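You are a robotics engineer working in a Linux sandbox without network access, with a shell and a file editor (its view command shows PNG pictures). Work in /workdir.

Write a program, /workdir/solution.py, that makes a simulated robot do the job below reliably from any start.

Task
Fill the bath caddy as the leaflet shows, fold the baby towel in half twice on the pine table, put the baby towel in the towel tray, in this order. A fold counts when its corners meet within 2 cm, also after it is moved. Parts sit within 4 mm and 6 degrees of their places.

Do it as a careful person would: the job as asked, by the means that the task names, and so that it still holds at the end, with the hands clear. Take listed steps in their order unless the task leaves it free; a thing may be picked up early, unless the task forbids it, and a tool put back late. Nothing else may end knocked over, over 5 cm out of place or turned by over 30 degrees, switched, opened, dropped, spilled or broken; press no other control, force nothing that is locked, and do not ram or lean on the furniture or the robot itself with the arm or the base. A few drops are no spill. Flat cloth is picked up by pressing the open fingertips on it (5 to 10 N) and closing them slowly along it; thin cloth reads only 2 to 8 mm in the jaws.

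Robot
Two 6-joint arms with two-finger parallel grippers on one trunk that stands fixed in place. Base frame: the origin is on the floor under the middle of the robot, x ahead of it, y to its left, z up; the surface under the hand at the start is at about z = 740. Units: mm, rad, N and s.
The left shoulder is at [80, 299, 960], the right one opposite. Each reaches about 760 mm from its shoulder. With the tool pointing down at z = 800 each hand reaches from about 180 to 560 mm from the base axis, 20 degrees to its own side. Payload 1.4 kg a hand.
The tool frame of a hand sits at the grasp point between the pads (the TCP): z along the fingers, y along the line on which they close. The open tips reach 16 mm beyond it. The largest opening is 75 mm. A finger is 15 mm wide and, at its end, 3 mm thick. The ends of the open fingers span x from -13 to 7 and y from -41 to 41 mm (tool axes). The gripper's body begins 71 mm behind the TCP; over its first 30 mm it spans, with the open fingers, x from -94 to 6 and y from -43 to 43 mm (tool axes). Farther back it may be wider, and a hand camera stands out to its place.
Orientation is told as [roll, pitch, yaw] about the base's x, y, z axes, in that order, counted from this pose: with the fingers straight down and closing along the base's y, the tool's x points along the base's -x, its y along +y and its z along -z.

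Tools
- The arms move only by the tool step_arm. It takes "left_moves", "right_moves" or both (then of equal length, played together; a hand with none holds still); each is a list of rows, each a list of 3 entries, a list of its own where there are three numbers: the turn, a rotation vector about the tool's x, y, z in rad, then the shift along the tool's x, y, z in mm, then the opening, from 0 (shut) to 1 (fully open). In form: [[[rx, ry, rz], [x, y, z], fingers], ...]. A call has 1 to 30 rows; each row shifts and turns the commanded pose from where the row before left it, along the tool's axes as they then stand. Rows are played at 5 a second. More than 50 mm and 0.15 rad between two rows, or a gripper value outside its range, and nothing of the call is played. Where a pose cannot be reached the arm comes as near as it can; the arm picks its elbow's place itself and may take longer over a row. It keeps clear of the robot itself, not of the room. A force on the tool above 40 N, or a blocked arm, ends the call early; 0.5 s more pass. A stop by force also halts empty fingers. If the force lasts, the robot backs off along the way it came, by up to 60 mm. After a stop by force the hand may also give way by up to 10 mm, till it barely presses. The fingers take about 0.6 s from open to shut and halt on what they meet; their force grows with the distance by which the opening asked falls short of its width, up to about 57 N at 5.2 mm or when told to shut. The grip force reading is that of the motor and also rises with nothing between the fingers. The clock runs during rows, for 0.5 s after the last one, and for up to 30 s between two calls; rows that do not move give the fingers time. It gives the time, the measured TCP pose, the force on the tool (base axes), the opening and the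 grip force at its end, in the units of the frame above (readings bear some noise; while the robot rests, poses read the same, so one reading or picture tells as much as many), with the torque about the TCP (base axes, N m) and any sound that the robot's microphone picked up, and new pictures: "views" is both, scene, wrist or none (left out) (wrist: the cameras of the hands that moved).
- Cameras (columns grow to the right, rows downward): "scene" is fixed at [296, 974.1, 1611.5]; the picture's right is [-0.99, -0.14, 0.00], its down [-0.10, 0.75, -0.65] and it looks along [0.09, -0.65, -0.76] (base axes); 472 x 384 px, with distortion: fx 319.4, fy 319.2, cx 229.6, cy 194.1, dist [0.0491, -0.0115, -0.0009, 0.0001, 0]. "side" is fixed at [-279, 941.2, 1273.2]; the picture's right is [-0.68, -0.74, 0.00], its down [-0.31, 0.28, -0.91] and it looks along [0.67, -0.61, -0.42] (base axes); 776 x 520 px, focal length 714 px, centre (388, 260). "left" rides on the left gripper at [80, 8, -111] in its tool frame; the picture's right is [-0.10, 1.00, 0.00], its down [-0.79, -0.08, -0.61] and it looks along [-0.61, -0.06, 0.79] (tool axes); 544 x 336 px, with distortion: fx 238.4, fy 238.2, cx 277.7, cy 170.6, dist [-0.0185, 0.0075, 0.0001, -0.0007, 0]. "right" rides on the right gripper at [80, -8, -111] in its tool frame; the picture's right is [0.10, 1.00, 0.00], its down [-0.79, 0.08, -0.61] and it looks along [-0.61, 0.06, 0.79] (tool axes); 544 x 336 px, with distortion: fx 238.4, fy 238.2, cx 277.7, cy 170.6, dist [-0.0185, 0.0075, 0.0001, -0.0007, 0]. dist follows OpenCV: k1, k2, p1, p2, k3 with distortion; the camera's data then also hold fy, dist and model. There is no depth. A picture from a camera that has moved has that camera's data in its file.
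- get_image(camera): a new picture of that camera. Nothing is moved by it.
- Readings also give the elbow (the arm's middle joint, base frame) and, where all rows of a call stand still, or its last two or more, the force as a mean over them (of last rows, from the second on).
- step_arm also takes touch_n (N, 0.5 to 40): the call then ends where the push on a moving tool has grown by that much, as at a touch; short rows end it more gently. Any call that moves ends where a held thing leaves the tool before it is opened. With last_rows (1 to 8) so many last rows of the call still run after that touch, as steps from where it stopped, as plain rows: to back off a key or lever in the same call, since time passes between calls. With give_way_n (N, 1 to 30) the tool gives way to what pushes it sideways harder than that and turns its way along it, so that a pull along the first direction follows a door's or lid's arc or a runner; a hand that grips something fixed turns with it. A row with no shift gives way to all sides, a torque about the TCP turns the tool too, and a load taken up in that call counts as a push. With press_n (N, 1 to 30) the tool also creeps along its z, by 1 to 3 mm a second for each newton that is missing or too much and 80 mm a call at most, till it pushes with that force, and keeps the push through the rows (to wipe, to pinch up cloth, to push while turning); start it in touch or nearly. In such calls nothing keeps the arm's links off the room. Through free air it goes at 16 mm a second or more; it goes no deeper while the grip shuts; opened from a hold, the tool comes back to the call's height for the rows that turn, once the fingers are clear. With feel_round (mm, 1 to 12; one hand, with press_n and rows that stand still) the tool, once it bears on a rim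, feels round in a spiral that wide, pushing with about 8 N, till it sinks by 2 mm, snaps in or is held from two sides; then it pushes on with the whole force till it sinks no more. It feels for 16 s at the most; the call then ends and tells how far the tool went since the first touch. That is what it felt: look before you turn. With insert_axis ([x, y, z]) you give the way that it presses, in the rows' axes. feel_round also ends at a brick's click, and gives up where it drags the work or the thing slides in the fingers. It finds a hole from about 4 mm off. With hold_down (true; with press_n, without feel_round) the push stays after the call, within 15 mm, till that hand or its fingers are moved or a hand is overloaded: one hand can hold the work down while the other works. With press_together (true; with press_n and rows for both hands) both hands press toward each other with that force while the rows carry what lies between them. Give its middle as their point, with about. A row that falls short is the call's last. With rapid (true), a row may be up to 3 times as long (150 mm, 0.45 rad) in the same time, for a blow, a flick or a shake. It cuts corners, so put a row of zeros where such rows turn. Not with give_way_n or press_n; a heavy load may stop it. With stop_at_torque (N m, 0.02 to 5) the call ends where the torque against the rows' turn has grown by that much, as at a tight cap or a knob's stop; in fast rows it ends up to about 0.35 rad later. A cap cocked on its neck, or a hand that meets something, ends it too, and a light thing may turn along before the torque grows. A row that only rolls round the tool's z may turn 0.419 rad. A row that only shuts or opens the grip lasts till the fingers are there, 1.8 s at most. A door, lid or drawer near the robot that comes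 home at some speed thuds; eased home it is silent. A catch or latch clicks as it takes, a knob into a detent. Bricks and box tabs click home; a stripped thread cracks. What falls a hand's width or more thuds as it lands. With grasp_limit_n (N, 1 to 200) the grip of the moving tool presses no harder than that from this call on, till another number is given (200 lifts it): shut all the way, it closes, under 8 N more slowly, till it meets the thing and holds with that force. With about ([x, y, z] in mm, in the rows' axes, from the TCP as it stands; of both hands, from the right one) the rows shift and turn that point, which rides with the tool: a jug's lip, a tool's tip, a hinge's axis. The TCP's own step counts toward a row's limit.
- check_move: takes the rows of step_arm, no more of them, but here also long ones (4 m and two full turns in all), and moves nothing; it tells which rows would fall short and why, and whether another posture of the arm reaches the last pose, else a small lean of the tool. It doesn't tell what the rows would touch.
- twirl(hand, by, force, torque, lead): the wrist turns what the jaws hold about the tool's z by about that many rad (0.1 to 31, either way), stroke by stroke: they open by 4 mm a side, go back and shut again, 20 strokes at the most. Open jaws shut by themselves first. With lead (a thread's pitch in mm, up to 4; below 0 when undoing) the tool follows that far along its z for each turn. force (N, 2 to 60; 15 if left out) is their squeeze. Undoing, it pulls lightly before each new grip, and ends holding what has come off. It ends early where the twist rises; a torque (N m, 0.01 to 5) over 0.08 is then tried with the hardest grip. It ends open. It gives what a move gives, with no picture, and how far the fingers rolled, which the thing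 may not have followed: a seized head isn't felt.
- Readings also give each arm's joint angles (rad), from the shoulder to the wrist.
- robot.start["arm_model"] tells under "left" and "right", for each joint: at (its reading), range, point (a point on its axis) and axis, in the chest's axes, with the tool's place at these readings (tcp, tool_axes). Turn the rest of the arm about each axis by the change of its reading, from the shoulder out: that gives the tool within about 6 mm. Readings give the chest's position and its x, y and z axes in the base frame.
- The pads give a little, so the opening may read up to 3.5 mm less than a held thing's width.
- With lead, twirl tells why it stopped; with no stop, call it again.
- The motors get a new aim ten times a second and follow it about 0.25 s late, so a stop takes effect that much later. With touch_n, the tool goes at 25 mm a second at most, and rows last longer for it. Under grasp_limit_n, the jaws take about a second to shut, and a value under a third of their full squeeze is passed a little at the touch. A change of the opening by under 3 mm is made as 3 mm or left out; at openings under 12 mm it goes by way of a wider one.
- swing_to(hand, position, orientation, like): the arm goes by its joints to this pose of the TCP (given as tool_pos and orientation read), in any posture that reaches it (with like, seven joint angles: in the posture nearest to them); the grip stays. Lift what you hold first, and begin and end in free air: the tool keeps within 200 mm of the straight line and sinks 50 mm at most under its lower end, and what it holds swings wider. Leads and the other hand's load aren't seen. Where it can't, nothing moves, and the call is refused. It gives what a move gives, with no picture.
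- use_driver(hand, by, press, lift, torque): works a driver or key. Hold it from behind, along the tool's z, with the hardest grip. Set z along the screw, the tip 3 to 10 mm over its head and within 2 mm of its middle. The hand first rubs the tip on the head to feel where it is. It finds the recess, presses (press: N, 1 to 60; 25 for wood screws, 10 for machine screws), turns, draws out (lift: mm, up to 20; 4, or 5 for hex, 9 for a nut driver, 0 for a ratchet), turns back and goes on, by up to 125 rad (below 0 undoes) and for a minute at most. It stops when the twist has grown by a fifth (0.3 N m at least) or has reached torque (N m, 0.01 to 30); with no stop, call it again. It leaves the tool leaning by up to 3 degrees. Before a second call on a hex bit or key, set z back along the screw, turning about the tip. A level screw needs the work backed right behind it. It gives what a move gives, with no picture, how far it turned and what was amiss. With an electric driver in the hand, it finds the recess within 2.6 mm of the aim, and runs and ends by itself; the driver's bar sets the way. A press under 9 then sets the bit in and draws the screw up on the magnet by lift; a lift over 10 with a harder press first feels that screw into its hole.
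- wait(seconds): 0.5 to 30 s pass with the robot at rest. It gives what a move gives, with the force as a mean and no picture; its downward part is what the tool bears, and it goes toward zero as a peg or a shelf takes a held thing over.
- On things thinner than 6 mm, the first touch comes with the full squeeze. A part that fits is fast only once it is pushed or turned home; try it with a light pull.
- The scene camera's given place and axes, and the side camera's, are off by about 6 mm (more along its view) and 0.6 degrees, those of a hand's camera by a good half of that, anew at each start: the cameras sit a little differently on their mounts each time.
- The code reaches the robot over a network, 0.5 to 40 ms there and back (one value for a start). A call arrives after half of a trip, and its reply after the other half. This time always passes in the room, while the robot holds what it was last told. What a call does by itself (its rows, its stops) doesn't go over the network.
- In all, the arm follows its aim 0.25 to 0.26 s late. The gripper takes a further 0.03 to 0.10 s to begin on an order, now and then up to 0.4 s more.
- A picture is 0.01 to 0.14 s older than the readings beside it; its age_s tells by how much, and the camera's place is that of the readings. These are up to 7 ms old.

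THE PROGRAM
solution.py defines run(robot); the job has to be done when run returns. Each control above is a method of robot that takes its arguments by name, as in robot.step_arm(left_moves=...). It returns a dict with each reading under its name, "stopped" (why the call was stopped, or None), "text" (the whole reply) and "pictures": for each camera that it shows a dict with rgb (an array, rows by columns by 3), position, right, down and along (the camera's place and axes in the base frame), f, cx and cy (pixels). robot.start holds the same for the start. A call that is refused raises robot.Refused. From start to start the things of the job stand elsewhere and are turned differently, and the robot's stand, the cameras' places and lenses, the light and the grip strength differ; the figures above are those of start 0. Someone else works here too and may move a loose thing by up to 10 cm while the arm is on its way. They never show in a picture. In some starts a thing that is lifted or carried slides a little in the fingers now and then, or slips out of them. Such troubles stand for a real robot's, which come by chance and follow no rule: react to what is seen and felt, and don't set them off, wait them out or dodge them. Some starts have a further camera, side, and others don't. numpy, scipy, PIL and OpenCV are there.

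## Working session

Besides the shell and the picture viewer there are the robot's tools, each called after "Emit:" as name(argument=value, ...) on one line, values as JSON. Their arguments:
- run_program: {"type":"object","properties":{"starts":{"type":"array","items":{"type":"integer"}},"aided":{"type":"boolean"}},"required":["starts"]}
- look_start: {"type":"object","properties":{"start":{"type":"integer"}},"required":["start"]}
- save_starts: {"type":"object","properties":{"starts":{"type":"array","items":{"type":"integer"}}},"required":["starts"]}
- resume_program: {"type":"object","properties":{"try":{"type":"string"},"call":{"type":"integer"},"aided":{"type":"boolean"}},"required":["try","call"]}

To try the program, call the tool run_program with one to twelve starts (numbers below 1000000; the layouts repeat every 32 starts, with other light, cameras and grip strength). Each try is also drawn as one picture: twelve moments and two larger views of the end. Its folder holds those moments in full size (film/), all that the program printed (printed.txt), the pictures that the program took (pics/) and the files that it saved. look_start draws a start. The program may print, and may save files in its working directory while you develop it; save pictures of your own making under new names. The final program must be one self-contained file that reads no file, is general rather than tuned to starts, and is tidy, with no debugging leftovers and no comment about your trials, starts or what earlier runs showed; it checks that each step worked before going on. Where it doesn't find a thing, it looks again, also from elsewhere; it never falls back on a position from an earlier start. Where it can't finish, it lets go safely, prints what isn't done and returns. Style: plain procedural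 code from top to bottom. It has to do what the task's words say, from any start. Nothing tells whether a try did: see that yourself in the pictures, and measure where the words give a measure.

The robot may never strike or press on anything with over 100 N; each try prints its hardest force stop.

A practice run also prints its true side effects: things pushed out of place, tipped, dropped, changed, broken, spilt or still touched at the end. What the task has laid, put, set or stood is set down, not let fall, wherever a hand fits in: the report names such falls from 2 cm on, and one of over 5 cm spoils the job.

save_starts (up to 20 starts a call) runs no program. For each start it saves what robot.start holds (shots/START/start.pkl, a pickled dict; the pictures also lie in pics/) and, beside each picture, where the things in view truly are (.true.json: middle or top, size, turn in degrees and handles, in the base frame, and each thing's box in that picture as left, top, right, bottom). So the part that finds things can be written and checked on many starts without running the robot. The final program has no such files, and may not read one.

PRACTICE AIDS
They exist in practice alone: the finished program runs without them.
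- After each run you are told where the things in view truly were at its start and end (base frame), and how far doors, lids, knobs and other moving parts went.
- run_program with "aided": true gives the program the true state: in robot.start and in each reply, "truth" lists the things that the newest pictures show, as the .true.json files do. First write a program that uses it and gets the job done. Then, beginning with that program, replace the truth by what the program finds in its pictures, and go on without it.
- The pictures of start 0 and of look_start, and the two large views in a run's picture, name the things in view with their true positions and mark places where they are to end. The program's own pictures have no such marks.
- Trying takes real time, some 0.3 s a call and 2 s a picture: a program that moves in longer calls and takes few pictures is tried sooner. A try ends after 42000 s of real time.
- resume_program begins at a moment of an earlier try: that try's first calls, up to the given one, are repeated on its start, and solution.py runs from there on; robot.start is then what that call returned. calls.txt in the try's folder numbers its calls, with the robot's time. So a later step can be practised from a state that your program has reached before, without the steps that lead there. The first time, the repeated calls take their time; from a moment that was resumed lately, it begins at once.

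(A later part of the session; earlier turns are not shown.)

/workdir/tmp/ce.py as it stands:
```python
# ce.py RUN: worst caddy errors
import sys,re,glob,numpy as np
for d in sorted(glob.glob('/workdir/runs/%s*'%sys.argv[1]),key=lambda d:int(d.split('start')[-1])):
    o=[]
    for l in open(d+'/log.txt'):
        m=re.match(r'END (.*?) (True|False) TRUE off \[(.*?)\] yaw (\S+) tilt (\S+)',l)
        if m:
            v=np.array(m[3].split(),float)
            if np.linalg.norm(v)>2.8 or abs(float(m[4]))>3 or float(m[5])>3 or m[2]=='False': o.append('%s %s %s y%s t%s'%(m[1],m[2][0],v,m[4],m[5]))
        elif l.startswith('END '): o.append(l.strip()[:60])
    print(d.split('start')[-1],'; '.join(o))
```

Emit:
run_program(starts=[312,313,314,315,316,317,318,351,321,324,325,339], aided=true)

```text
start 312: the program ran to its end; ended at 1245 s after 801 calls; force stops 0; side effects: none; picture: runs/136_start312/film.png
truly, at the start (base frame, mm): bath caddy middle [471.0, 389.0, 760.0], turned -75.0 degrees; bath foam bottle middle [212.0, 707.0, 802.0], turned 10.0 degrees; shampoo bottle middle [280.0, 722.0, 799.0], turned -158.0 degrees; body milk bottle middle [518.0, 638.0, 794.0], turned -48.0 degrees; massage oil bottle middle [429.0, 638.0, 789.0], turned -19.0 degrees; caddy divider middle [334.0, 641.0, 769.0], turned -102.0 degrees; caddy divider middle [324.0, 590.0, 769.0], turned -102.0 degrees; baby soap middle [237.0, 528.0, 752.0], turned 1.0 degrees; cream jar middle [257.0, 401.0, 763.0], turned 110.0 degrees; little duck middle [304.0, 320.0, 764.0], turned -89.0 degrees; baby hairbrush middle [225.0, 230.0, 805.0], turned -74.0 degrees; bath thermometer middle [284.0, 249.0, 797.0], turned -74.0 degrees; baby towel middle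 [420.0, 58.0, 745.0], its own corners [[251.0, 187.0, 743.0], [252.0, -72.0, 743.0], [588.0, -49.0, 743.0], [590.0, 177.0, 743.0]], 95% lying open; pine table top [545.0, 200.0, 740.0], turned -90.0 degrees; towel tray top [394.0, -265.0, 744.0], turned -90.0 degrees; slotted block middle [329.0, 615.0, 750.0], turned -102.0 degrees
truly, at the end (base frame, mm): bath caddy middle [471.0, 389.0, 760.0], turned -75.0 degrees; bath foam bottle middle [485.0, 497.0, 808.0], turned -53.0 degrees; shampoo bottle middle [500.0, 442.0, 805.0], turned 100.0 degrees; body milk bottle middle [514.0, 388.0, 800.0], turned -12.0 degrees; massage oil bottle middle [528.0, 334.0, 795.0], turned -116.0 degrees; caddy divider middle [448.0, 361.0, 769.0], turned 105.0 degrees; caddy divider middle [428.0, 434.0, 769.0], turned -75.0 degrees; baby soap middle [420.0, 473.0, 758.0], turned 105.0 degrees; cream jar middle [439.0, 397.0, 769.0], turned 166.0 degrees; little duck middle [458.0, 326.0, 770.0], turned -75.0 degrees; baby hairbrush middle [468.0, 265.0, 806.0], turned -75.0 degrees; bath thermometer middle [538.0, 284.0, 798.0], turned -4.0 degrees; baby towel middle [392.0, -246.0, 756.0], its own corners [[459.0, -178.0, 753.0], [467.0, -177.0, 759.0], [471.0, -190.0, 767.0], [462.0, -179.0, 747.0]], 27% lying open; pine table top [545.0, 200.0, 740.0], turned -90.0 degrees; towel tray top [394.0, -265.0, 744.0], turned -90.0 degrees; brush block middle [264.0, 239.0, 756.0], turned -72.0 degrees
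The caddy is filled, and the towel lies folded in the tray. Not done: nothing.

start 313: the program ran to its end; ended at 1480 s after 934 calls; force stops 0; side effects: none; picture: runs/136_start313/film.png
truly, at the start (base frame, mm): bath caddy middle [460.0, 357.0, 760.0], turned -90.0 degrees; bath foam bottle middle [581.0, 558.0, 802.0], turned -120.0 degrees; shampoo bottle middle [576.0, 716.0, 799.0], turned 52.0 degrees; body milk bottle middle [488.0, 585.0, 794.0], turned -94.0 degrees; massage oil bottle middle [309.0, 473.0, 789.0], turned -41.0 degrees; caddy divider middle [315.0, 609.0, 769.0], turned -94.0 degrees; caddy divider middle [312.0, 557.0, 769.0], turned -94.0 degrees; baby soap middle [601.0, 391.0, 752.0], turned 79.0 degrees; cream jar middle [418.0, 559.0, 763.0], turned 146.0 degrees; little duck middle [319.0, 399.0, 764.0], turned 127.0 degrees; baby hairbrush middle [263.0, 208.0, 805.0], turned -88.0 degrees; bath thermometer middle [325.0, 213.0, 797.0], turned -88.0 degrees; baby towel middle [391.0, 52.0, 745.0], its own corners [[223.0, 182.0, 743.0], [222.0, -77.0, 743.0], [558.0, -57.0, 743.0], [562.0, 170.0, 743.0]], 96% lying open; pine table top [595.0, 200.0, 740.0], turned -90.0 degrees; towel tray top [354.0, -211.0, 744.0], turned -96.0 degrees; brush block middle [294.0, 212.0, 756.0], turned -88.0 degrees
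truly, at the end (base frame, mm): bath caddy middle [460.0, 357.0, 760.0], turned -90.0 degrees; bath foam bottle middle [501.0, 457.0, 808.0], turned -147.0 degrees; shampoo bottle middle [499.0, 401.0, 805.0], turned 63.0 degrees; body milk bottle middle [501.0, 346.0, 800.0], turned -24.0 degrees; massage oil bottle middle [501.0, 289.0, 795.0], turned -108.0 degrees; caddy divider middle [431.0, 336.0, 769.0], turned -90.0 degrees; caddy divider middle [432.0, 413.0, 769.0], turned -90.0 degrees; baby soap middle [433.0, 451.0, 758.0], turned 90.0 degrees; cream jar middle [431.0, 375.0, 769.0], turned -172.0 degrees; little duck middle [432.0, 299.0, 770.0], turned -89.0 degrees; baby hairbrush middle [426.0, 236.0, 806.0], turned -90.0 degrees; bath thermometer middle [497.0, 241.0, 798.0], turned -86.0 degrees; baby towel middle [353.0, -218.0, 756.0], its own corners [[425.0, -156.0, 752.0], [433.0, -156.0, 758.0], [434.0, -168.0, 767.0], [427.0, -157.0, 747.0]], 27% lying open; pine table top [595.0, 200.0, 740.0], turned -90.0 degrees; towel tray top [352.0, -235.0, 744.0], turned -97.0 degrees; brush block middle [299.0, 211.0, 756.0], turned -87.0 degrees
The caddy is filled, and the towel lies folded in the tray. Not done: nothing.

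start 314: the program ran to its end; ended at 1217 s after 794 calls; force stops 0; side effects: none; picture: runs/136_start314/film.png
truly, at the start (base frame, mm): bath caddy middle [461.0, 380.0, 760.0], turned -92.0 degrees; bath foam bottle middle [580.0, 413.0, 802.0], turned 55.0 degrees; shampoo bottle middle [230.0, 625.0, 799.0], turned -108.0 degrees; body milk bottle middle [423.0, 564.0, 794.0], turned 53.0 degrees; massage oil bottle middle [243.0, 767.0, 789.0], turned -127.0 degrees; caddy divider middle [378.0, 685.0, 769.0], turned -90.0 degrees; caddy divider middle [378.0, 633.0, 769.0], turned -90.0 degrees; baby soap middle [311.0, 541.0, 752.0], turned -128.0 degrees; cream jar middle [554.0, 668.0, 763.0], turned 103.0 degrees; little duck middle [269.0, 459.0, 764.0], turned -1.0 degrees; baby hairbrush middle [259.0, 353.0, 805.0], turned -119.0 degrees; bath thermometer middle [315.0, 326.0, 797.0], turned -118.0 degrees; baby towel middle [421.0, 116.0, 745.0], its own corners [[246.0, 236.0, 743.0], [260.0, -23.0, 743.0], [594.0, 17.0, 743.0], [584.0, 243.0, 743.0]], 95% lying open; pine table top [595.0, 250.0, 740.0], turned -90.0 degrees; towel tray top [490.0, -232.0, 744.0], turned -120.0 degrees; brush block middle [288.0, 341.0, 756.0], turned -118.0 degrees
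truly, at the end (base frame, mm): bath caddy middle [461.0, 380.0, 760.0], turned -92.0 degrees; bath foam bottle middle [504.0, 480.0, 808.0], turned 71.0 degrees; shampoo bottle middle [503.0, 422.0, 805.0], turned 153.0 degrees; body milk bottle middle [500.0, 367.0, 800.0], turned -12.0 degrees; massage oil bottle middle [500.0, 311.0, 795.0], turned 107.0 degrees; caddy divider middle [430.0, 359.0, 769.0], turned -91.0 degrees; caddy divider middle [432.0, 435.0, 769.0], turned -92.0 degrees; baby soap middle [433.0, 472.0, 758.0], turned -92.0 degrees; cream jar middle [433.0, 396.0, 769.0], turned 116.0 degrees; little duck middle [431.0, 321.0, 770.0], turned -92.0 degrees; baby hairbrush middle [423.0, 262.0, 806.0], turned -92.0 degrees; bath thermometer middle [495.0, 262.0, 798.0], turned -153.0 degrees; baby towel middle [482.0, -217.0, 756.0], its own corners [[564.0, -175.0, 753.0], [570.0, -177.0, 758.0], [577.0, -194.0, 769.0], [573.0, -180.0, 747.0]], 27% lying open; pine table top [595.0, 250.0, 740.0], turned -90.0 degrees; towel tray top [490.0, -232.0, 744.0], turned -120.0 degrees; brush block middle [293.0, 340.0, 756.0], turned -119.0 degrees
The caddy is filled, and the towel lies folded in the tray. Not done: nothing.

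start 315: the program ran to its end; ended at 1457 s after 922 calls; force stops 0; side effects: none; picture: runs/136_start315/film.png
truly, at the start (base frame, mm): bath caddy middle [460.0, 344.0, 760.0], turned -90.0 degrees; bath foam bottle middle [459.0, 564.0, 802.0], turned 18.0 degrees; shampoo bottle middle [330.0, 473.0, 799.0], turned -13.0 degrees; body milk bottle middle [584.0, 474.0, 794.0], turned -154.0 degrees; massage oil bottle middle [397.0, 740.0, 789.0], turned -180.0 degrees; caddy divider middle [270.0, 591.0, 769.0], turned -69.0 degrees; caddy divider middle [288.0, 542.0, 769.0], turned -69.0 degrees; baby soap middle [542.0, 602.0, 752.0], turned 7.0 degrees; cream jar middle [331.0, 376.0, 763.0], turned -146.0 degrees; little duck middle [249.0, 345.0, 764.0], turned -153.0 degrees; baby hairbrush middle [267.0, 235.0, 805.0], turned -95.0 degrees; bath thermometer middle [329.0, 232.0, 797.0], turned -95.0 degrees; baby towel middle [395.0, 70.0, 745.0], its own corners [[222.0, 193.0, 743.0], [232.0, -66.0, 743.0], [567.0, -32.0, 743.0], [561.0, 195.0, 743.0]], 97% lying open; pine table top [595.0, 200.0, 740.0], turned -90.0 degrees; towel tray top [480.0, -247.0, 744.0], turned -78.0 degrees; slotted block middle [279.0, 567.0, 750.0], turned -69.0 degrees
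truly, at the end (base frame, mm): bath caddy middle [460.0, 344.0, 760.0], turned -90.0 degrees; bath foam bottle middle [500.0, 446.0, 808.0], turned 1.0 degrees; shampoo bottle middle [501.0, 388.0, 805.0], turned -82.0 degrees; body milk bottle middle [501.0, 333.0, 800.0], turned -104.0 degrees; massage oil bottle middle [501.0, 276.0, 795.0], turned 169.0 degrees; caddy divider middle [430.0, 398.0, 769.0], turned -90.0 degrees; caddy divider middle [431.0, 323.0, 769.0], turned -89.0 degrees; baby soap middle [430.0, 435.0, 758.0], turned 90.0 degrees; cream jar middle [430.0, 359.0, 769.0], turned -74.0 degrees; little duck middle [432.0, 284.0, 770.0], turned -90.0 degrees; baby hairbrush middle [425.0, 225.0, 806.0], turned -90.0 degrees; bath thermometer middle [499.0, 227.0, 798.0], turned -76.0 degrees; baby towel middle [476.0, -230.0, 756.0], its own corners [[521.0, -149.0, 753.0], [532.0, -145.0, 758.0], [541.0, -157.0, 766.0], [528.0, -148.0, 747.0]], 27% lying open; pine table top [595.0, 200.0, 740.0], turned -90.0 degrees; towel tray top [480.0, -247.0, 744.0], turned -78.0 degrees; brush block middle [310.0, 233.0, 756.0], turned -94.0 degrees
The caddy is filled, and the towel lies folded in the tray. Not done: nothing.

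start 316: the program ran to its end; ended at 952 s after 580 calls; force stops 0; side effects: none; picture: runs/136_start316/film.png
truly, at the start (base frame, mm): bath caddy middle [468.0, 341.0, 760.0], turned -98.0 degrees; bath foam bottle middle [236.0, 372.0, 802.0], turned 175.0 degrees; shampoo bottle middle [548.0, 657.0, 799.0], turned -170.0 degrees; body milk bottle middle [384.0, 655.0, 794.0], turned 90.0 degrees; massage oil bottle middle [594.0, 375.0, 789.0], turned 36.0 degrees; caddy divider middle [283.0, 513.0, 769.0], turned -59.0 degrees; caddy divider middle [310.0, 468.0, 769.0], turned -59.0 degrees; baby soap middle [409.0, 570.0, 752.0], turned 123.0 degrees; cream jar middle [588.0, 537.0, 763.0], turned -4.0 degrees; little duck middle [300.0, 386.0, 764.0], turned 72.0 degrees; baby hairbrush middle [273.0, 200.0, 805.0], turned -78.0 degrees; bath thermometer middle [333.0, 216.0, 797.0], turned -78.0 degrees; baby towel middle [475.0, -8.0, 745.0], its own corners [[303.0, 117.0, 743.0], [310.0, -142.0, 743.0], [645.0, -112.0, 743.0], [642.0, 115.0, 743.0]], 97% lying open; pine table top [595.0, 150.0, 740.0], turned -90.0 degrees; towel tray top [457.0, -313.0, 744.0], turned -94.0 degrees; slotted block middle [296.0, 490.0, 750.0], turned -59.0 degrees
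truly, at the end (base frame, mm): bath caddy middle [468.0, 341.0, 760.0], turned -98.0 degrees; bath foam bottle middle [523.0, 435.0, 808.0], turned -110.0 degrees; shampoo bottle middle [515.0, 380.0, 805.0], turned -155.0 degrees; body milk bottle middle [507.0, 324.0, 800.0], turned -12.0 degrees; massage oil bottle middle [500.0, 270.0, 795.0], turned 77.0 degrees; caddy divider middle [435.0, 324.0, 769.0], turned -98.0 degrees; caddy divider middle [446.0, 399.0, 769.0], turned -98.0 degrees; baby soap middle [452.0, 438.0, 758.0], turned -98.0 degrees; cream jar middle [442.0, 361.0, 769.0], turned 49.0 degrees; little duck middle [432.0, 287.0, 770.0], turned -96.0 degrees; baby hairbrush middle [273.0, 200.0, 805.0], turned -78.0 degrees; bath thermometer middle [333.0, 216.0, 797.0], turned -78.0 degrees; baby towel middle [475.0, -8.0, 745.0], its own corners [[303.0, 117.0, 743.0], [310.0, -142.0, 743.0], [645.0, -112.0, 743.0], [642.0, 115.0, 743.0]], 97% lying open; pine table top [595.0, 150.0, 740.0], turned -90.0 degrees; towel tray top [457.0, -313.0, 744.0], turned -94.0 degrees; slotted block middle [297.0, 490.0, 750.0], turned -60.0 degrees
Stopped, because the hairbrush could not be brought to its place. Not done: the hairbrush is not in its place in the caddy; the thermometer is not in its place in the caddy; the towel is not folded twice; the towel is not in the tray.

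start 317: the program ran to its end; ended at 1204 s after 795 calls; force stops 0; side effects: none; picture: runs/136_start317/film.png
truly, at the start (base frame, mm): bath caddy middle [452.0, 295.0, 760.0], turned -88.0 degrees; bath foam bottle middle [469.0, 475.0, 802.0], turned -8.0 degrees; shampoo bottle middle [616.0, 458.0, 799.0], turned -132.0 degrees; body milk bottle middle [638.0, 267.0, 794.0], turned -15.0 degrees; massage oil bottle middle [412.0, 504.0, 789.0], turned -167.0 degrees; caddy divider middle [303.0, 502.0, 769.0], turned -82.0 degrees; caddy divider middle [310.0, 451.0, 769.0], turned -82.0 degrees; baby soap middle [230.0, 456.0, 752.0], turned -89.0 degrees; cream jar middle [366.0, 639.0, 763.0], turned 83.0 degrees; little duck middle [299.0, 296.0, 764.0], turned 78.0 degrees; baby hairbrush middle [256.0, 195.0, 805.0], turned -81.0 degrees; bath thermometer middle [317.0, 208.0, 797.0], turned -81.0 degrees; baby towel middle [426.0, -8.0, 745.0], its own corners [[263.0, 128.0, 743.0], [253.0, -131.0, 743.0], [589.0, -122.0, 743.0], [600.0, 104.0, 743.0]], 96% lying open; pine table top [595.0, 150.0, 740.0], turned -90.0 degrees; towel tray top [485.0, -285.0, 744.0], turned -117.0 degrees; slotted block middle [307.0, 477.0, 750.0], turned -82.0 degrees
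truly, at the end (base frame, mm): bath caddy middle [452.0, 295.0, 760.0], turned -88.0 degrees; bath foam bottle middle [489.0, 399.0, 808.0], turned -29.0 degrees; shampoo bottle middle [491.0, 342.0, 805.0], turned -87.0 degrees; body milk bottle middle [493.0, 285.0, 800.0], turned 52.0 degrees; massage oil bottle middle [496.0, 228.0, 795.0], turned 131.0 degrees; caddy divider middle [420.0, 348.0, 769.0], turned -88.0 degrees; caddy divider middle [424.0, 272.0, 769.0], turned -88.0 degrees; baby soap middle [419.0, 385.0, 758.0], turned -88.0 degrees; cream jar middle [422.0, 312.0, 769.0], turned 92.0 degrees; little duck middle [427.0, 236.0, 770.0], turned -89.0 degrees; baby hairbrush middle [423.0, 175.0, 806.0], turned -88.0 degrees; bath thermometer middle [494.0, 180.0, 798.0], turned -108.0 degrees; baby towel middle [484.0, -273.0, 756.0], its own corners [[564.0, -227.0, 753.0], [567.0, -228.0, 759.0], [577.0, -238.0, 775.0], [570.0, -231.0, 747.0]], 27% lying open; pine table top [595.0, 150.0, 740.0], turned -90.0 degrees; towel tray top [485.0, -285.0, 744.0], turned -117.0 degrees; slotted block middle [307.0, 478.0, 750.0], turned -82.0 degrees
The caddy is filled, and the towel lies folded in the tray. Not done: nothing.

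start 318: the program ran to its end; ended at 1401 s after 890 calls; force stops 0; side effects: none; picture: runs/136_start318/film.png
truly, at the start (base frame, mm): bath caddy middle [547.0, 278.0, 760.0], turned -90.0 degrees; bath foam bottle middle [741.0, 368.0, 802.0], turned -3.0 degrees; shampoo bottle middle [651.0, 606.0, 799.0], turned 52.0 degrees; body milk bottle middle [556.0, 579.0, 794.0], turned -13.0 degrees; massage oil bottle middle [302.0, 624.0, 789.0], turned -148.0 degrees; caddy divider middle [319.0, 497.0, 769.0], turned -71.0 degrees; caddy divider middle [336.0, 448.0, 769.0], turned -71.0 degrees; baby soap middle [547.0, 459.0, 752.0], turned 23.0 degrees; cream jar middle [404.0, 360.0, 763.0], turned 4.0 degrees; little duck middle [443.0, 488.0, 764.0], turned -135.0 degrees; baby hairbrush middle [312.0, 244.0, 805.0], turned -127.0 degrees; bath thermometer middle [363.0, 209.0, 797.0], turned -127.0 degrees; baby towel middle [480.0, 6.0, 745.0], its own corners [[298.0, 116.0, 743.0], [328.0, -142.0, 743.0], [659.0, -82.0, 743.0], [636.0, 143.0, 743.0]], 96% lying open; pine table top [645.0, 150.0, 740.0], turned -90.0 degrees; towel tray top [545.0, -323.0, 744.0], turned -98.0 degrees; slotted block middle [328.0, 472.0, 750.0], turned -71.0 degrees
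truly, at the end (base frame, mm): bath caddy middle [547.0, 278.0, 760.0], turned -90.0 degrees; bath foam bottle middle [586.0, 377.0, 808.0], turned 23.0 degrees; shampoo bottle middle [588.0, 324.0, 805.0], turned 73.0 degrees; body milk bottle middle [588.0, 267.0, 800.0], turned -15.0 degrees; massage oil bottle middle [587.0, 211.0, 795.0], turned 162.0 degrees; caddy divider middle [517.0, 257.0, 769.0], turned -90.0 degrees; caddy divider middle [519.0, 333.0, 769.0], turned -90.0 degrees; baby soap middle [519.0, 369.0, 758.0], turned 90.0 degrees; cream jar middle [519.0, 294.0, 769.0], turned -101.0 degrees; little duck middle [519.0, 219.0, 770.0], turned -89.0 degrees; baby hairbrush middle [512.0, 159.0, 806.0], turned -89.0 degrees; bath thermometer middle [582.0, 161.0, 798.0], turned -112.0 degrees; baby towel middle [542.0, -307.0, 756.0], its own corners [[607.0, -246.0, 751.0], [621.0, -245.0, 756.0], [628.0, -254.0, 761.0], [617.0, -250.0, 747.0]], 28% lying open; pine table top [645.0, 150.0, 740.0], turned -90.0 degrees; towel tray top [545.0, -323.0, 744.0], turned -98.0 degrees; slotted block middle [328.0, 472.0, 750.0], turned -70.0 degrees
The caddy is filled, and the towel lies folded in the tray. Not done: nothing.

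start 351: the program ran to its end; ended at 1649 s after 990 calls; force stops 0; side effects: none; picture: runs/136_start351/film.png
truly, at the start (base frame, mm): bath caddy middle [509.0, 408.0, 760.0], turned -90.0 degrees; bath foam bottle middle [723.0, 521.0, 802.0], turned 11.0 degrees; shampoo bottle middle [512.0, 754.0, 799.0], turned -78.0 degrees; body milk bottle middle [631.0, 451.0, 794.0], turned 102.0 degrees; massage oil bottle middle [339.0, 673.0, 789.0], turned -131.0 degrees; caddy divider middle [443.0, 653.0, 769.0], turned -120.0 degrees; caddy divider middle [417.0, 607.0, 769.0], turned -120.0 degrees; baby soap middle [578.0, 628.0, 752.0], turned 126.0 degrees; cream jar middle [303.0, 498.0, 763.0], turned -23.0 degrees; little duck middle [382.0, 453.0, 764.0], turned -96.0 degrees; baby hairbrush middle [327.0, 341.0, 805.0], turned -98.0 degrees; bath thermometer middle [389.0, 334.0, 797.0], turned -98.0 degrees; baby towel middle [475.0, 118.0, 745.0], its own corners [[301.0, 240.0, 743.0], [313.0, -19.0, 743.0], [647.0, 18.0, 743.0], [640.0, 244.0, 743.0]], 95% lying open; pine table top [645.0, 250.0, 740.0], turned -90.0 degrees; towel tray top [560.0, -205.0, 744.0], turned -59.0 degrees; brush block middle [358.0, 339.0, 756.0], turned -98.0 degrees
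truly, at the end (base frame, mm): bath caddy middle [509.0, 408.0, 760.0], turned -90.0 degrees; bath foam bottle middle [548.0, 510.0, 808.0], turned 30.0 degrees; shampoo bottle middle [550.0, 454.0, 805.0], turned -44.0 degrees; body milk bottle middle [550.0, 398.0, 800.0], turned 139.0 degrees; massage oil bottle middle [550.0, 341.0, 795.0], turned -132.0 degrees; caddy divider middle [481.0, 463.0, 769.0], turned -90.0 degrees; caddy divider middle [481.0, 387.0, 769.0], turned -90.0 degrees; baby soap middle [480.0, 501.0, 758.0], turned -90.0 degrees; cream jar middle [481.0, 426.0, 769.0], turned 14.0 degrees; little duck middle [480.0, 350.0, 770.0], turned -86.0 degrees; baby hairbrush middle [474.0, 289.0, 806.0], turned -90.0 degrees; bath thermometer middle [547.0, 293.0, 798.0], turned -102.0 degrees; baby towel middle [546.0, -200.0, 756.0], its own corners [[550.0, -110.0, 753.0], [556.0, -103.0, 768.0], [565.0, -102.0, 763.0], [559.0, -105.0, 747.0]], 27% lying open; pine table top [645.0, 250.0, 740.0], turned -90.0 degrees; towel tray top [560.0, -205.0, 744.0], turned -59.0 degrees; brush block middle [366.0, 339.0, 756.0], turned -99.0 degrees
While moving the soap: the hand did not get to its goal
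While moving the bath foam bottle: a pose is out of reach
The caddy is filled, and the towel lies folded in the tray. Not done: nothing.

start 321: the program ran to its end; ended at 1464 s after 942 calls; force stops 1, the hardest at 40 N; side effects: none; picture: runs/136_start321/film.png
truly, at the start (base frame, mm): bath caddy middle [515.0, 324.0, 760.0], turned -81.0 degrees; bath foam bottle middle [493.0, 675.0, 802.0], turned 38.0 degrees; shampoo bottle middle [398.0, 644.0, 799.0], turned 143.0 degrees; body milk bottle middle [370.0, 428.0, 794.0], turned -31.0 degrees; massage oil bottle middle [635.0, 515.0, 789.0], turned -174.0 degrees; caddy divider middle [264.0, 499.0, 769.0], turned -57.0 degrees; caddy divider middle [292.0, 456.0, 769.0], turned -57.0 degrees; baby soap middle [316.0, 587.0, 752.0], turned 131.0 degrees; cream jar middle [560.0, 583.0, 763.0], turned -170.0 degrees; little duck middle [320.0, 318.0, 764.0], turned 78.0 degrees; baby hairbrush middle [310.0, 212.0, 805.0], turned -81.0 degrees; bath thermometer middle [371.0, 225.0, 797.0], turned -81.0 degrees; baby towel middle [442.0, 63.0, 745.0], its own corners [[269.0, 186.0, 743.0], [280.0, -73.0, 743.0], [615.0, -36.0, 743.0], [604.0, 191.0, 743.0]], 96% lying open; pine table top [595.0, 200.0, 740.0], turned -90.0 degrees; towel tray top [474.0, -237.0, 744.0], turned -87.0 degrees; slotted block middle [278.0, 478.0, 750.0], turned -57.0 degrees
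truly, at the end (base frame, mm): bath caddy middle [515.0, 324.0, 760.0], turned -81.0 degrees; bath foam bottle middle [538.0, 431.0, 808.0], turned 28.0 degrees; shampoo bottle middle [549.0, 376.0, 805.0], turned 162.0 degrees; body milk bottle middle [557.0, 321.0, 800.0], turned 23.0 degrees; massage oil bottle middle [566.0, 263.0, 795.0], turned -161.0 degrees; caddy divider middle [490.0, 298.0, 769.0], turned -81.0 degrees; caddy divider middle [477.0, 373.0, 769.0], turned -81.0 degrees; baby soap middle [471.0, 413.0, 758.0], turned 98.0 degrees; cream jar middle [483.0, 335.0, 769.0], turned 101.0 degrees; little duck middle [495.0, 261.0, 770.0], turned -81.0 degrees; baby hairbrush middle [500.0, 201.0, 806.0], turned -81.0 degrees; bath thermometer middle [571.0, 215.0, 798.0], turned -55.0 degrees; baby towel middle [471.0, -225.0, 756.0], its own corners [[525.0, -147.0, 753.0], [530.0, -145.0, 759.0], [542.0, -159.0, 764.0], [531.0, -147.0, 747.0]], 27% lying open; pine table top [595.0, 200.0, 740.0], turned -90.0 degrees; towel tray top [474.0, -237.0, 744.0], turned -87.0 degrees; slotted block middle [278.0, 478.0, 750.0], turned -57.0 degrees
While handling the towel: stopped in row 11 (left hand): the force on the tool passed its limit at 40 N (the readings are from after the stop); the commanded pose is now the measured one
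The caddy is filled, and the towel lies folded in the tray. Not done: nothing.

start 324: the program ran to its end; ended at 1494 s after 934 calls; force stops 0; side effects: none; picture: runs/136_start324/film.png
truly, at the start (base frame, mm): bath caddy middle [539.0, 335.0, 760.0], turned -95.0 degrees; bath foam bottle middle [460.0, 696.0, 802.0], turned -129.0 degrees; shampoo bottle middle [263.0, 418.0, 799.0], turned -34.0 degrees; body milk bottle middle [398.0, 594.0, 794.0], turned -154.0 degrees; massage oil bottle middle [353.0, 758.0, 789.0], turned 15.0 degrees; caddy divider middle [390.0, 489.0, 769.0], turned -122.0 degrees; caddy divider middle [362.0, 444.0, 769.0], turned -122.0 degrees; baby soap middle [248.0, 296.0, 752.0], turned -93.0 degrees; cream jar middle [630.0, 552.0, 763.0], turned -100.0 degrees; little duck middle [358.0, 310.0, 764.0], turned -79.0 degrees; baby hairbrush middle [251.0, 207.0, 805.0], turned -80.0 degrees; bath thermometer middle [311.0, 221.0, 797.0], turned -80.0 degrees; baby towel middle [388.0, 58.0, 745.0], its own corners [[225.0, 191.0, 748.0], [216.0, -66.0, 743.0], [552.0, -55.0, 743.0], [561.0, 172.0, 743.0]], 95% lying open; pine table top [595.0, 200.0, 740.0], turned -90.0 degrees; towel tray top [491.0, -267.0, 744.0], turned -57.0 degrees; brush block middle [281.0, 215.0, 756.0], turned -80.0 degrees
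truly, at the end (base frame, mm): bath caddy middle [539.0, 335.0, 760.0], turned -95.0 degrees; bath foam bottle middle [589.0, 432.0, 808.0], turned -163.0 degrees; shampoo bottle middle [584.0, 377.0, 805.0], turned -43.0 degrees; body milk bottle middle [579.0, 320.0, 800.0], turned -113.0 degrees; massage oil bottle middle [572.0, 265.0, 795.0], turned -4.0 degrees; caddy divider middle [515.0, 392.0, 769.0], turned -95.0 degrees; caddy divider middle [507.0, 317.0, 769.0], turned -95.0 degrees; baby soap middle [519.0, 430.0, 758.0], turned 85.0 degrees; cream jar middle [512.0, 355.0, 769.0], turned -56.0 degrees; little duck middle [505.0, 277.0, 770.0], turned -96.0 degrees; baby hairbrush middle [494.0, 220.0, 806.0], turned -96.0 degrees; bath thermometer middle [563.0, 216.0, 798.0], turned -51.0 degrees; baby towel middle [477.0, -260.0, 756.0], its own corners [[487.0, -166.0, 753.0], [493.0, -161.0, 758.0], [504.0, -167.0, 771.0], [490.0, -165.0, 747.0]], 28% lying open; pine table top [595.0, 200.0, 740.0], turned -90.0 degrees; towel tray top [491.0, -267.0, 744.0], turned -57.0 degrees; brush block middle [292.0, 207.0, 756.0], turned -75.0 degrees
The caddy is filled, and the towel lies folded in the tray. Not done: nothing.

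start 325: the program ran to its end; ended at 1255 s after 825 calls; force stops 1, the hardest at 40 N; side effects: none; picture: runs/136_start325/film.png
truly, at the start (base frame, mm): bath caddy middle [469.0, 328.0, 760.0], turned -89.0 degrees; bath foam bottle middle [634.0, 426.0, 802.0], turned -35.0 degrees; shampoo bottle middle [381.0, 678.0, 799.0], turned -38.0 degrees; body milk bottle middle [454.0, 510.0, 794.0], turned 0.0 degrees; massage oil bottle middle [525.0, 513.0, 789.0], turned 46.0 degrees; caddy divider middle [292.0, 632.0, 769.0], turned -107.0 degrees; caddy divider middle [277.0, 582.0, 769.0], turned -107.0 degrees; baby soap middle [284.0, 479.0, 752.0], turned -9.0 degrees; cream jar middle [466.0, 585.0, 763.0], turned -153.0 degrees; little duck middle [333.0, 367.0, 764.0], turned 167.0 degrees; baby hairbrush middle [235.0, 258.0, 805.0], turned -96.0 degrees; bath thermometer middle [297.0, 254.0, 797.0], turned -96.0 degrees; baby towel middle [458.0, 71.0, 745.0], its own corners [[289.0, 198.0, 743.0], [292.0, -60.0, 743.0], [628.0, -32.0, 743.0], [623.0, 194.0, 743.0]], 95% lying open; pine table top [595.0, 200.0, 740.0], turned -90.0 degrees; towel tray top [469.0, -257.0, 744.0], turned -80.0 degrees; brush block middle [266.0, 258.0, 756.0], turned -96.0 degrees
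truly, at the end (base frame, mm): bath caddy middle [469.0, 328.0, 760.0], turned -89.0 degrees; bath foam bottle middle [509.0, 428.0, 808.0], turned -31.0 degrees; shampoo bottle middle [508.0, 372.0, 805.0], turned -132.0 degrees; body milk bottle middle [510.0, 316.0, 800.0], turned -58.0 degrees; massage oil bottle middle [511.0, 262.0, 795.0], turned 89.0 degrees; caddy divider middle [440.0, 307.0, 769.0], turned -89.0 degrees; caddy divider middle [439.0, 382.0, 769.0], turned -89.0 degrees; baby soap middle [439.0, 419.0, 758.0], turned 91.0 degrees; cream jar middle [441.0, 343.0, 769.0], turned -125.0 degrees; little duck middle [441.0, 268.0, 770.0], turned -86.0 degrees; baby hairbrush middle [437.0, 208.0, 806.0], turned -89.0 degrees; bath thermometer middle [509.0, 212.0, 798.0], turned -79.0 degrees; baby towel middle [458.0, -244.0, 755.0], its own corners [[506.0, -162.0, 753.0], [509.0, -160.0, 759.0], [514.0, -168.0, 764.0], [512.0, -162.0, 747.0]], 27% lying open; pine table top [595.0, 200.0, 740.0], turned -90.0 degrees; towel tray top [469.0, -257.0, 744.0], turned -80.0 degrees; brush block middle [274.0, 257.0, 756.0], turned -96.0 degrees
While handling the towel: stopped in row 9 (left hand): the force on the tool passed its limit at 40 N (the readings are from after the stop); the commanded pose is now the measured one
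The caddy is filled, and the towel lies folded in the tray. Not done: nothing.

start 339: the program ran to its end; ended at 1996 s after 1207 calls; force stops 0; side effects: none; picture: runs/136_start339/film.png
truly, at the start (base frame, mm): bath caddy middle [559.0, 358.0, 760.0], turned -90.0 degrees; bath foam bottle middle [680.0, 443.0, 802.0], turned -100.0 degrees; shampoo bottle middle [680.0, 542.0, 799.0], turned 16.0 degrees; body milk bottle middle [313.0, 601.0, 794.0], turned -131.0 degrees; massage oil bottle middle [398.0, 331.0, 789.0], turned -97.0 degrees; caddy divider middle [434.0, 567.0, 769.0], turned -96.0 degrees; caddy divider middle [429.0, 516.0, 769.0], turned -96.0 degrees; baby soap middle [534.0, 633.0, 752.0], turned 151.0 degrees; cream jar middle [347.0, 451.0, 763.0], turned -85.0 degrees; little duck middle [551.0, 539.0, 764.0], turned 176.0 degrees; baby hairbrush middle [345.0, 252.0, 805.0], turned -110.0 degrees; bath thermometer middle [405.0, 233.0, 797.0], turned -110.0 degrees; baby towel middle [575.0, 58.0, 745.0], its own corners [[410.0, 192.0, 743.0], [403.0, -67.0, 743.0], [740.0, -54.0, 743.0], [748.0, 172.0, 743.0]], 95% lying open; pine table top [695.0, 200.0, 740.0], turned -90.0 degrees; towel tray top [543.0, -216.0, 744.0], turned -103.0 degrees; brush block middle [376.0, 244.0, 756.0], turned -110.0 degrees
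truly, at the end (base frame, mm): bath caddy middle [553.0, 355.0, 760.0], turned -87.0 degrees; bath foam bottle middle [588.0, 458.0, 808.0], turned -98.0 degrees; shampoo bottle middle [592.0, 402.0, 805.0], turned 79.0 degrees; body milk bottle middle [595.0, 346.0, 800.0], turned -129.0 degrees; massage oil bottle middle [597.0, 290.0, 795.0], turned -75.0 degrees; caddy divider middle [521.0, 408.0, 769.0], turned -87.0 degrees; caddy divider middle [524.0, 332.0, 769.0], turned -87.0 degrees; baby soap middle [518.0, 443.0, 758.0], turned -86.0 degrees; cream jar middle [525.0, 369.0, 769.0], turned -60.0 degrees; little duck middle [528.0, 294.0, 770.0], turned -85.0 degrees; baby hairbrush middle [524.0, 234.0, 806.0], turned -86.0 degrees; bath thermometer middle [597.0, 240.0, 798.0], turned -96.0 degrees; baby towel middle [542.0, -202.0, 756.0], its own corners [[617.0, -144.0, 756.0], [619.0, -143.0, 763.0], [628.0, -157.0, 764.0], [623.0, -147.0, 747.0]], 27% lying open; pine table top [695.0, 200.0, 740.0], turned -90.0 degrees; towel tray top [543.0, -216.0, 744.0], turned -103.0 degrees; brush block middle [379.0, 242.0, 756.0], turned -110.0 degrees
While moving the bath foam bottle: it did not go into its place
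While moving the shampoo bottle: stopped in row 6 (left hand): the held thing left the tool; the commanded pose is now the measured one
The caddy is filled, and the towel lies folded in the tray. Not done: nothing.
```

```bash
cd /workdir/tmp; python ts.py 136; python ce.py 136; tail -12 ../runs/136_start316/log.txt | cut -c1-330
```

```text
312 L(-1 7)R(5 12) | r4.8 (-2 5)(6 7)(2 -5) =13 | r8.7 (-3 1)(4 4)(6 -14) =18 | j (-3 1)(5 2)(9 -11) =17
313 L(0 6)R(8 16) | r3.6 (0 5)(7 4)(-1 -7) =14 | r8.6 (-2 2)(6 4)(5 -13) =16 | j (-2 1)(6 2)(8 -10) =15
314 L(-9 4)R(2 10) | r5.1 (-9 4)(-5 7)(-7 -5) =12 | r8.4 (-10 -1)(-4 3)(8 -19) =25 | j (-10 0)(-4 1)(11 -10) =23
315 L(-8 13)R(7 20) | r4.1 (-7 8)(3 5)(-1 -3) =13 | r8.5 (-7 4)(4 4)(7 -14) =23 | j (-7 0)(5 2)(11 -11) =22
316 
317 L(-4 7)R(4 13) | r4.5 (-4 7)(0 13)(0 4) =13 | r8.5 (-7 0)(-4 12)(8 -7) =22 | j (-7 1)(-4 1)(9 -3)z28 =17
318 L(-8 11)R(5 16) | r3.9 (-9 10)(4 13)(1 5) =13 | r8.8 (-10 5)(3 13)(9 -4) =20 | j (-10 3)(3 6)(11 -2) =22
321 L(-5 6)R(2 9) | r5.2 (-5 6)(-1 7)(-4 -8) =15 | r8.1 (-6 1)(-2 4)(6 -19) =24 | j (-6 0)(-1 2)(10 -13) =21 TROUBLE 125 stopped in row 11 (left hand): the force on the tool passe
324 L(-2 5)R(4 11) | r5.1 (-3 4)(6 9)(3 -4) =13 | r8.8 (-4 0)(3 6)(7 -11) =18 | j (-3 1)(5 2)(11 -9) =17
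325 L(-6 6)R(5 12) | r5.0 (-6 4)(-4 8)(-8 -4) =13 | r8.1 (-6 2)(-4 6)(-2 -11) =17 | j (-6 1)(-3 3)(1 -6) =10 TROUBLE 101 stopped in row 9 (left hand): the force on the tool passed
339 L(-5 10)R(6 13) | r5.3 (-6 9)(-5 7)(-8 -2) =11 | r8.4 (-6 5)(-4 5)(5 -13) =21 | j (-7 1)(-5 3)(7 -9) =17
351 L(-8 8)R(2 16) | r4.0 (-8 8)(3 10)(1 0) =12 | r8.7 (-10 1)(2 11)(6 -4) =16 | j (-10 0)(-2 3)(7 -1) =17
312 thermometer T [2.8 0.5 0. ] y0 t2
313 
314 soap T [ 2.  -2.2  0.5] y0 t0
315 
316 
317 
318 
321 
324 
325 
339 soap T [ 3.3 -1.3  0.5] y1 t0
351 duck T [-1.   0.  -0.5] y4 t0
  caddy cs0.94 n81 (array([-0.2,  0.2,  2. ]), array([-0.6, -4.8,  0.3]))
  hand 552 ['s0.89 n81'] e0,-1,2 t0/0 d [-1.4 -0.3  0.8] [ -2.1 -11.5   1.3] w 29.0
  caddy cs0.93 n99 (array([-0.7,  0.7, -0.8]), array([1.4, 3.5, 0.7]))
  hand 558 ['s0.86 n82'] e0,-1,2 t0/0 d [-1.1 -0.2  0.7] [-3.6 -9.4  2. ] w 29.0
  caddy cs0.94 n105 (array([0.3, 0.3, 0.4]), array([ 2. , -3.7,  2.2]))
  SINK 572 h 0.2 miss [ 0.2 -0.1 -0.7] at [0.7 0.1] end [0.7 0.1]
 letgo 572 z 3.6 [0.6, -1.7, 3.2]
  caddy cs0.96 n126 (array([-0.4, -1.3,  1.7]), array([ 0.2,  1.1, -1.9]))
 SITS 576 massage oil bottle True s0.94 n79 (array([-0.5,  0.8,  0.3]), 135, 't0') TRUE off [-1.1  1.6  0. ] yaw 0 tilt 0
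== hairbrush mark 576
PLAN 576 hairbrush final cinf (0, 6) l-1.3 [822.2 674.5 745.4]
OVER 580
```

```bash
cd /workdir/tmp && cat st2.py; python st2.py 118:1,1.5,1.5,0 119:1,1.5,.5,1 130:1,1.5,.5,1 131:1,1.5,.5,1 134:0,0,0,0 135:2.5,-.5,2.5,2.5 136:2.5,-.5,2.5,2.5; python t3.py 136; grep -n "survey" ../runs/136_start316/log.txt | cut -c1-600
```

```text
# st2.py run:x1,d,x2,y2 ... : pooled towel statistics, brought to parameter set 0,0,0,0 (= run 134), and best offsets
import sys,re,subprocess,numpy as np,itertools
np.set_printoptions(precision=1,suppress=True,linewidth=200)
def effect(x1,d,x2,y2):
    D=np.array([[0,0],[x1-.65*d,d],[x2,y2-d/2],[x2-(x1+.65*d),y2+d/2]])
    E=D*[1,0];E[:,1]=[0,.15*d+.15*y2,.35*y2-.1*d,.7*(y2+d/2)];return np.array([[[0,0],D[1],[x1+.65*d,d],[0,0]],D,E])
X=[];N=[]
for arg in sys.argv[1:]:
    r,par=arg.split(':');par=[float(v) for v in par.split(',')];Y=[]
    sc={l.split()[1]:int(re.search(r'sc(\S+)',l)[1]) for l in subprocess.run(['python3','t3.py',r],capture_output=True,text=True).stdout.splitlines()}
    for l in subprocess.run(['python3','ts.py',r],capture_output=True,text=True).stdout.splitlines():
        parts=l.split('TROUBLE')[0].split('|')
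        if r+'_'+l.split()[0] in('131_161','131_193') or len(parts)<4 or sc.get(l.split()[0],9)>5: continue
        g=lambda s:([[0,0]]+[list(map(int,m.split())) for m in re.findall(r'\((-?\d+ -?\d+)\)',s)]+[[0,0]])[:4]
        Y.append(np.array([g(parts[0]),g(parts[1]),g(parts[-1])],float)-effect(*par));N.append(r+'_'+l.split()[0])
    X+=Y;print(r,len(Y),np.mean(Y,0)[:,1:].reshape(-1))
X=np.array(X);print(len(X),X.mean(0)[:,1:].reshape(-1),'\n',X.std(0)[:,1:].reshape(-1))
def risks(X):
    G=np.linalg.norm(X[:,:,:,None]-X[:,:,None],axis=4);s=lambda m:(1/(1+np.exp(-(m-20)/1.2))).mean()
    al=G.max((2,3));ma=np.max([G[:,:,i,(i+1)%4] for i in range(4)],0)
    return np.array([s(G[:,0,0].max(1)),s(al[:,1:].max(1)),s(al[:,2]),s(ma[:,1:].max(1))])
res=[(risks(X+effect(*p))@[.08,.4,.22,.3],p) for p in itertools.product(range(-4,5),range(-5,5),range(-4,7),range(-4,9))]
for c,p in sorted(res)[:4]+[r for r in res if r[1]==(0,0,0,0)]: print('%.3f'%c,p,100*risks(X+effect(*p)))
118 10 [-4.9  7.1  4.1 14.9  0.   0.  -5.2  6.6 -4.   8.  -7.8 -2.  -5.4  1.7 -3.6  2.4  2.8 -9.7]
119 5 [ -5.8   8.7   7.2  15.7   0.    0.   -6.    7.7  -3.7   9.2 -10.1  -0.3  -7.    1.6  -3.1   2.4   2.5  -8.8]
130 9 [ -4.8   9.6   6.9  17.2   0.    0.   -4.6   8.2  -0.1   6.   -4.4  -3.4  -5.2   1.7  -0.4   1.9   5.3 -10.6]
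131 3 [ -8.   12.2   9.4  16.8   0.    0.   -8.   10.2  -6.2  10.4 -12.5   2.6  -7.7   1.6  -3.8   1.8  -1.2  -8.9]
134 12 [ -6.5   8.6   6.9  15.7   0.    0.   -6.3   8.4  -5.4   7.8 -10.7  -1.2  -6.5   1.8  -4.1   2.1   2.4 -10.6]
135 10 [-6.2  7.6  4.5 13.6  0.   0.  -6.7  7.3 -2.3  6.8 -7.2 -2.4 -6.8  1.4 -3.3  2.   3.9 -8.6]
136 11 [-7.9  8.   2.4 14.   0.   0.  -8.2  6.9 -1.2  5.4 -2.3 -4.9 -9.3  0.5 -2.   1.5  8.3 -9.3]
60 [-6.2  8.4  5.4 15.2  0.   0.  -6.3  7.6 -3.   7.2 -7.2 -2.3 -6.8  1.5 -2.9  2.   4.1 -9.6] 
 [3.1 2.6 4.3 3.7 0.  0.  3.1 2.2 4.6 4.3 5.6 4.5 2.6 1.5 4.4 1.8 5.5 3. ]
0.137 (4, -1, 2, 3) [24.8 17.7  5.2 11.8]
0.138 (4, -1, 2, 2) [24.8 17.5  6.  11.8]
0.139 (4, -1, 3, 3) [24.8 17.9  6.9 10.7]
0.140 (4, -1, 2, 4) [24.8 18.4  4.5 12.1]
0.221 (0, 0, 0, 0) [21.6 29.  23.6 12. ]
136 312 0.0 r d200 w4.8 sc-14 R (5 12) g (10 11) k (8 0 33) (0 -13) e (6 7) (2 -5) 12
136 313 -0.05 r d140 w3.2 sc0 R (8 16) g (11 15) k (6 -4 35) (-1 -14) e (7 4) (-1 -7) 13
136 314 -0.05 r d180 w5.1 sc-4 R (2 10) g (7 11) k (-7 5 21) (-7 -8) e (-5 7) (-7 -5) 12
136 315 0.0 r d180 w3.7 sc-14 R (7 20) g (11 17) k (2 -4 39) (-4 -11) e (3 5) (-1 -3) 12
136 317 0.0 r s0.33 d110 w3.8 sc-5 R (4 13) g (8 12) k (2 -4 44) (-7 -11) e (0 13) (0 4) 13
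136 318 0.0 r d140 w3.9 sc-14 R (5 16) g (10 16) k (5 0 38) (-3 -7) e (4 13) (1 5) 13
136 321 0.0 r d150 w4.8 sc-9 R (2 9) g (10 11) k (0 2 25) (-4 -10) e (-1 7) (-4 -8) 15
136 324 0.0 r d150 w4.9 sc-14 R (4 11) g (7 11) k (6 -2 35) (-1 -16) e (6 9) (3 -4) 13
136 325 0.0 r d160 w5.0 sc-14 R (5 12) g (10 11) k (1 0 33) (-9 -10) e (-4 8) (-8 -4) 12
136 339 -0.05 r d130 w5.0 sc-5 R (6 13) g (10 14) k (-6 5 22) (-8 -4) e (-5 7) (-8 -2) 11
136 351 0.0 r d220 w4.0 sc-5 R (2 16) g (7 16) k (1 -4 43) (-3 -10) e (3 10) (1 0) 12
1:survey 92 [('first', 'e1,2,-0 y-1 t0/0'), ('secon', 'e2,2,-0 y-1 t0/0'), ('soap', 'e2,2,-0 y-1 t0/0'), ('cream', 'e7,2,-0 t0/0'), ('duck', 'e-2,0,0 y-5 t0/0'), ('bath ', 'e-1,1,1 t0/0'), ('shamp', 'e5,2,2 t0/0'), ('body ', 'e-1,-1,1 t0/0'), ('massa', 'e1,0,-1 t0/0'), ('hairb', 'e549,477,0 y168 t0/0'), ('therm', 'e2,5,-0 t0/0')] [670. 410. 740.]
86:survey 344 [('duck', 'e2,1,0 y-0 t0/0'), ('bath ', 'e-2,1,1 t1/0'), ('shamp', 'e4,-1,0 t0/0'), ('body ', 'e0,-4,1 t0/0'), ('massa', 'e1,2,2 t0/0'), ('hairb', 'e549,477,0 y168 t0/0'), ('therm', 'e-3,0,-0 t0/0')] [670. 410. 740.]
```

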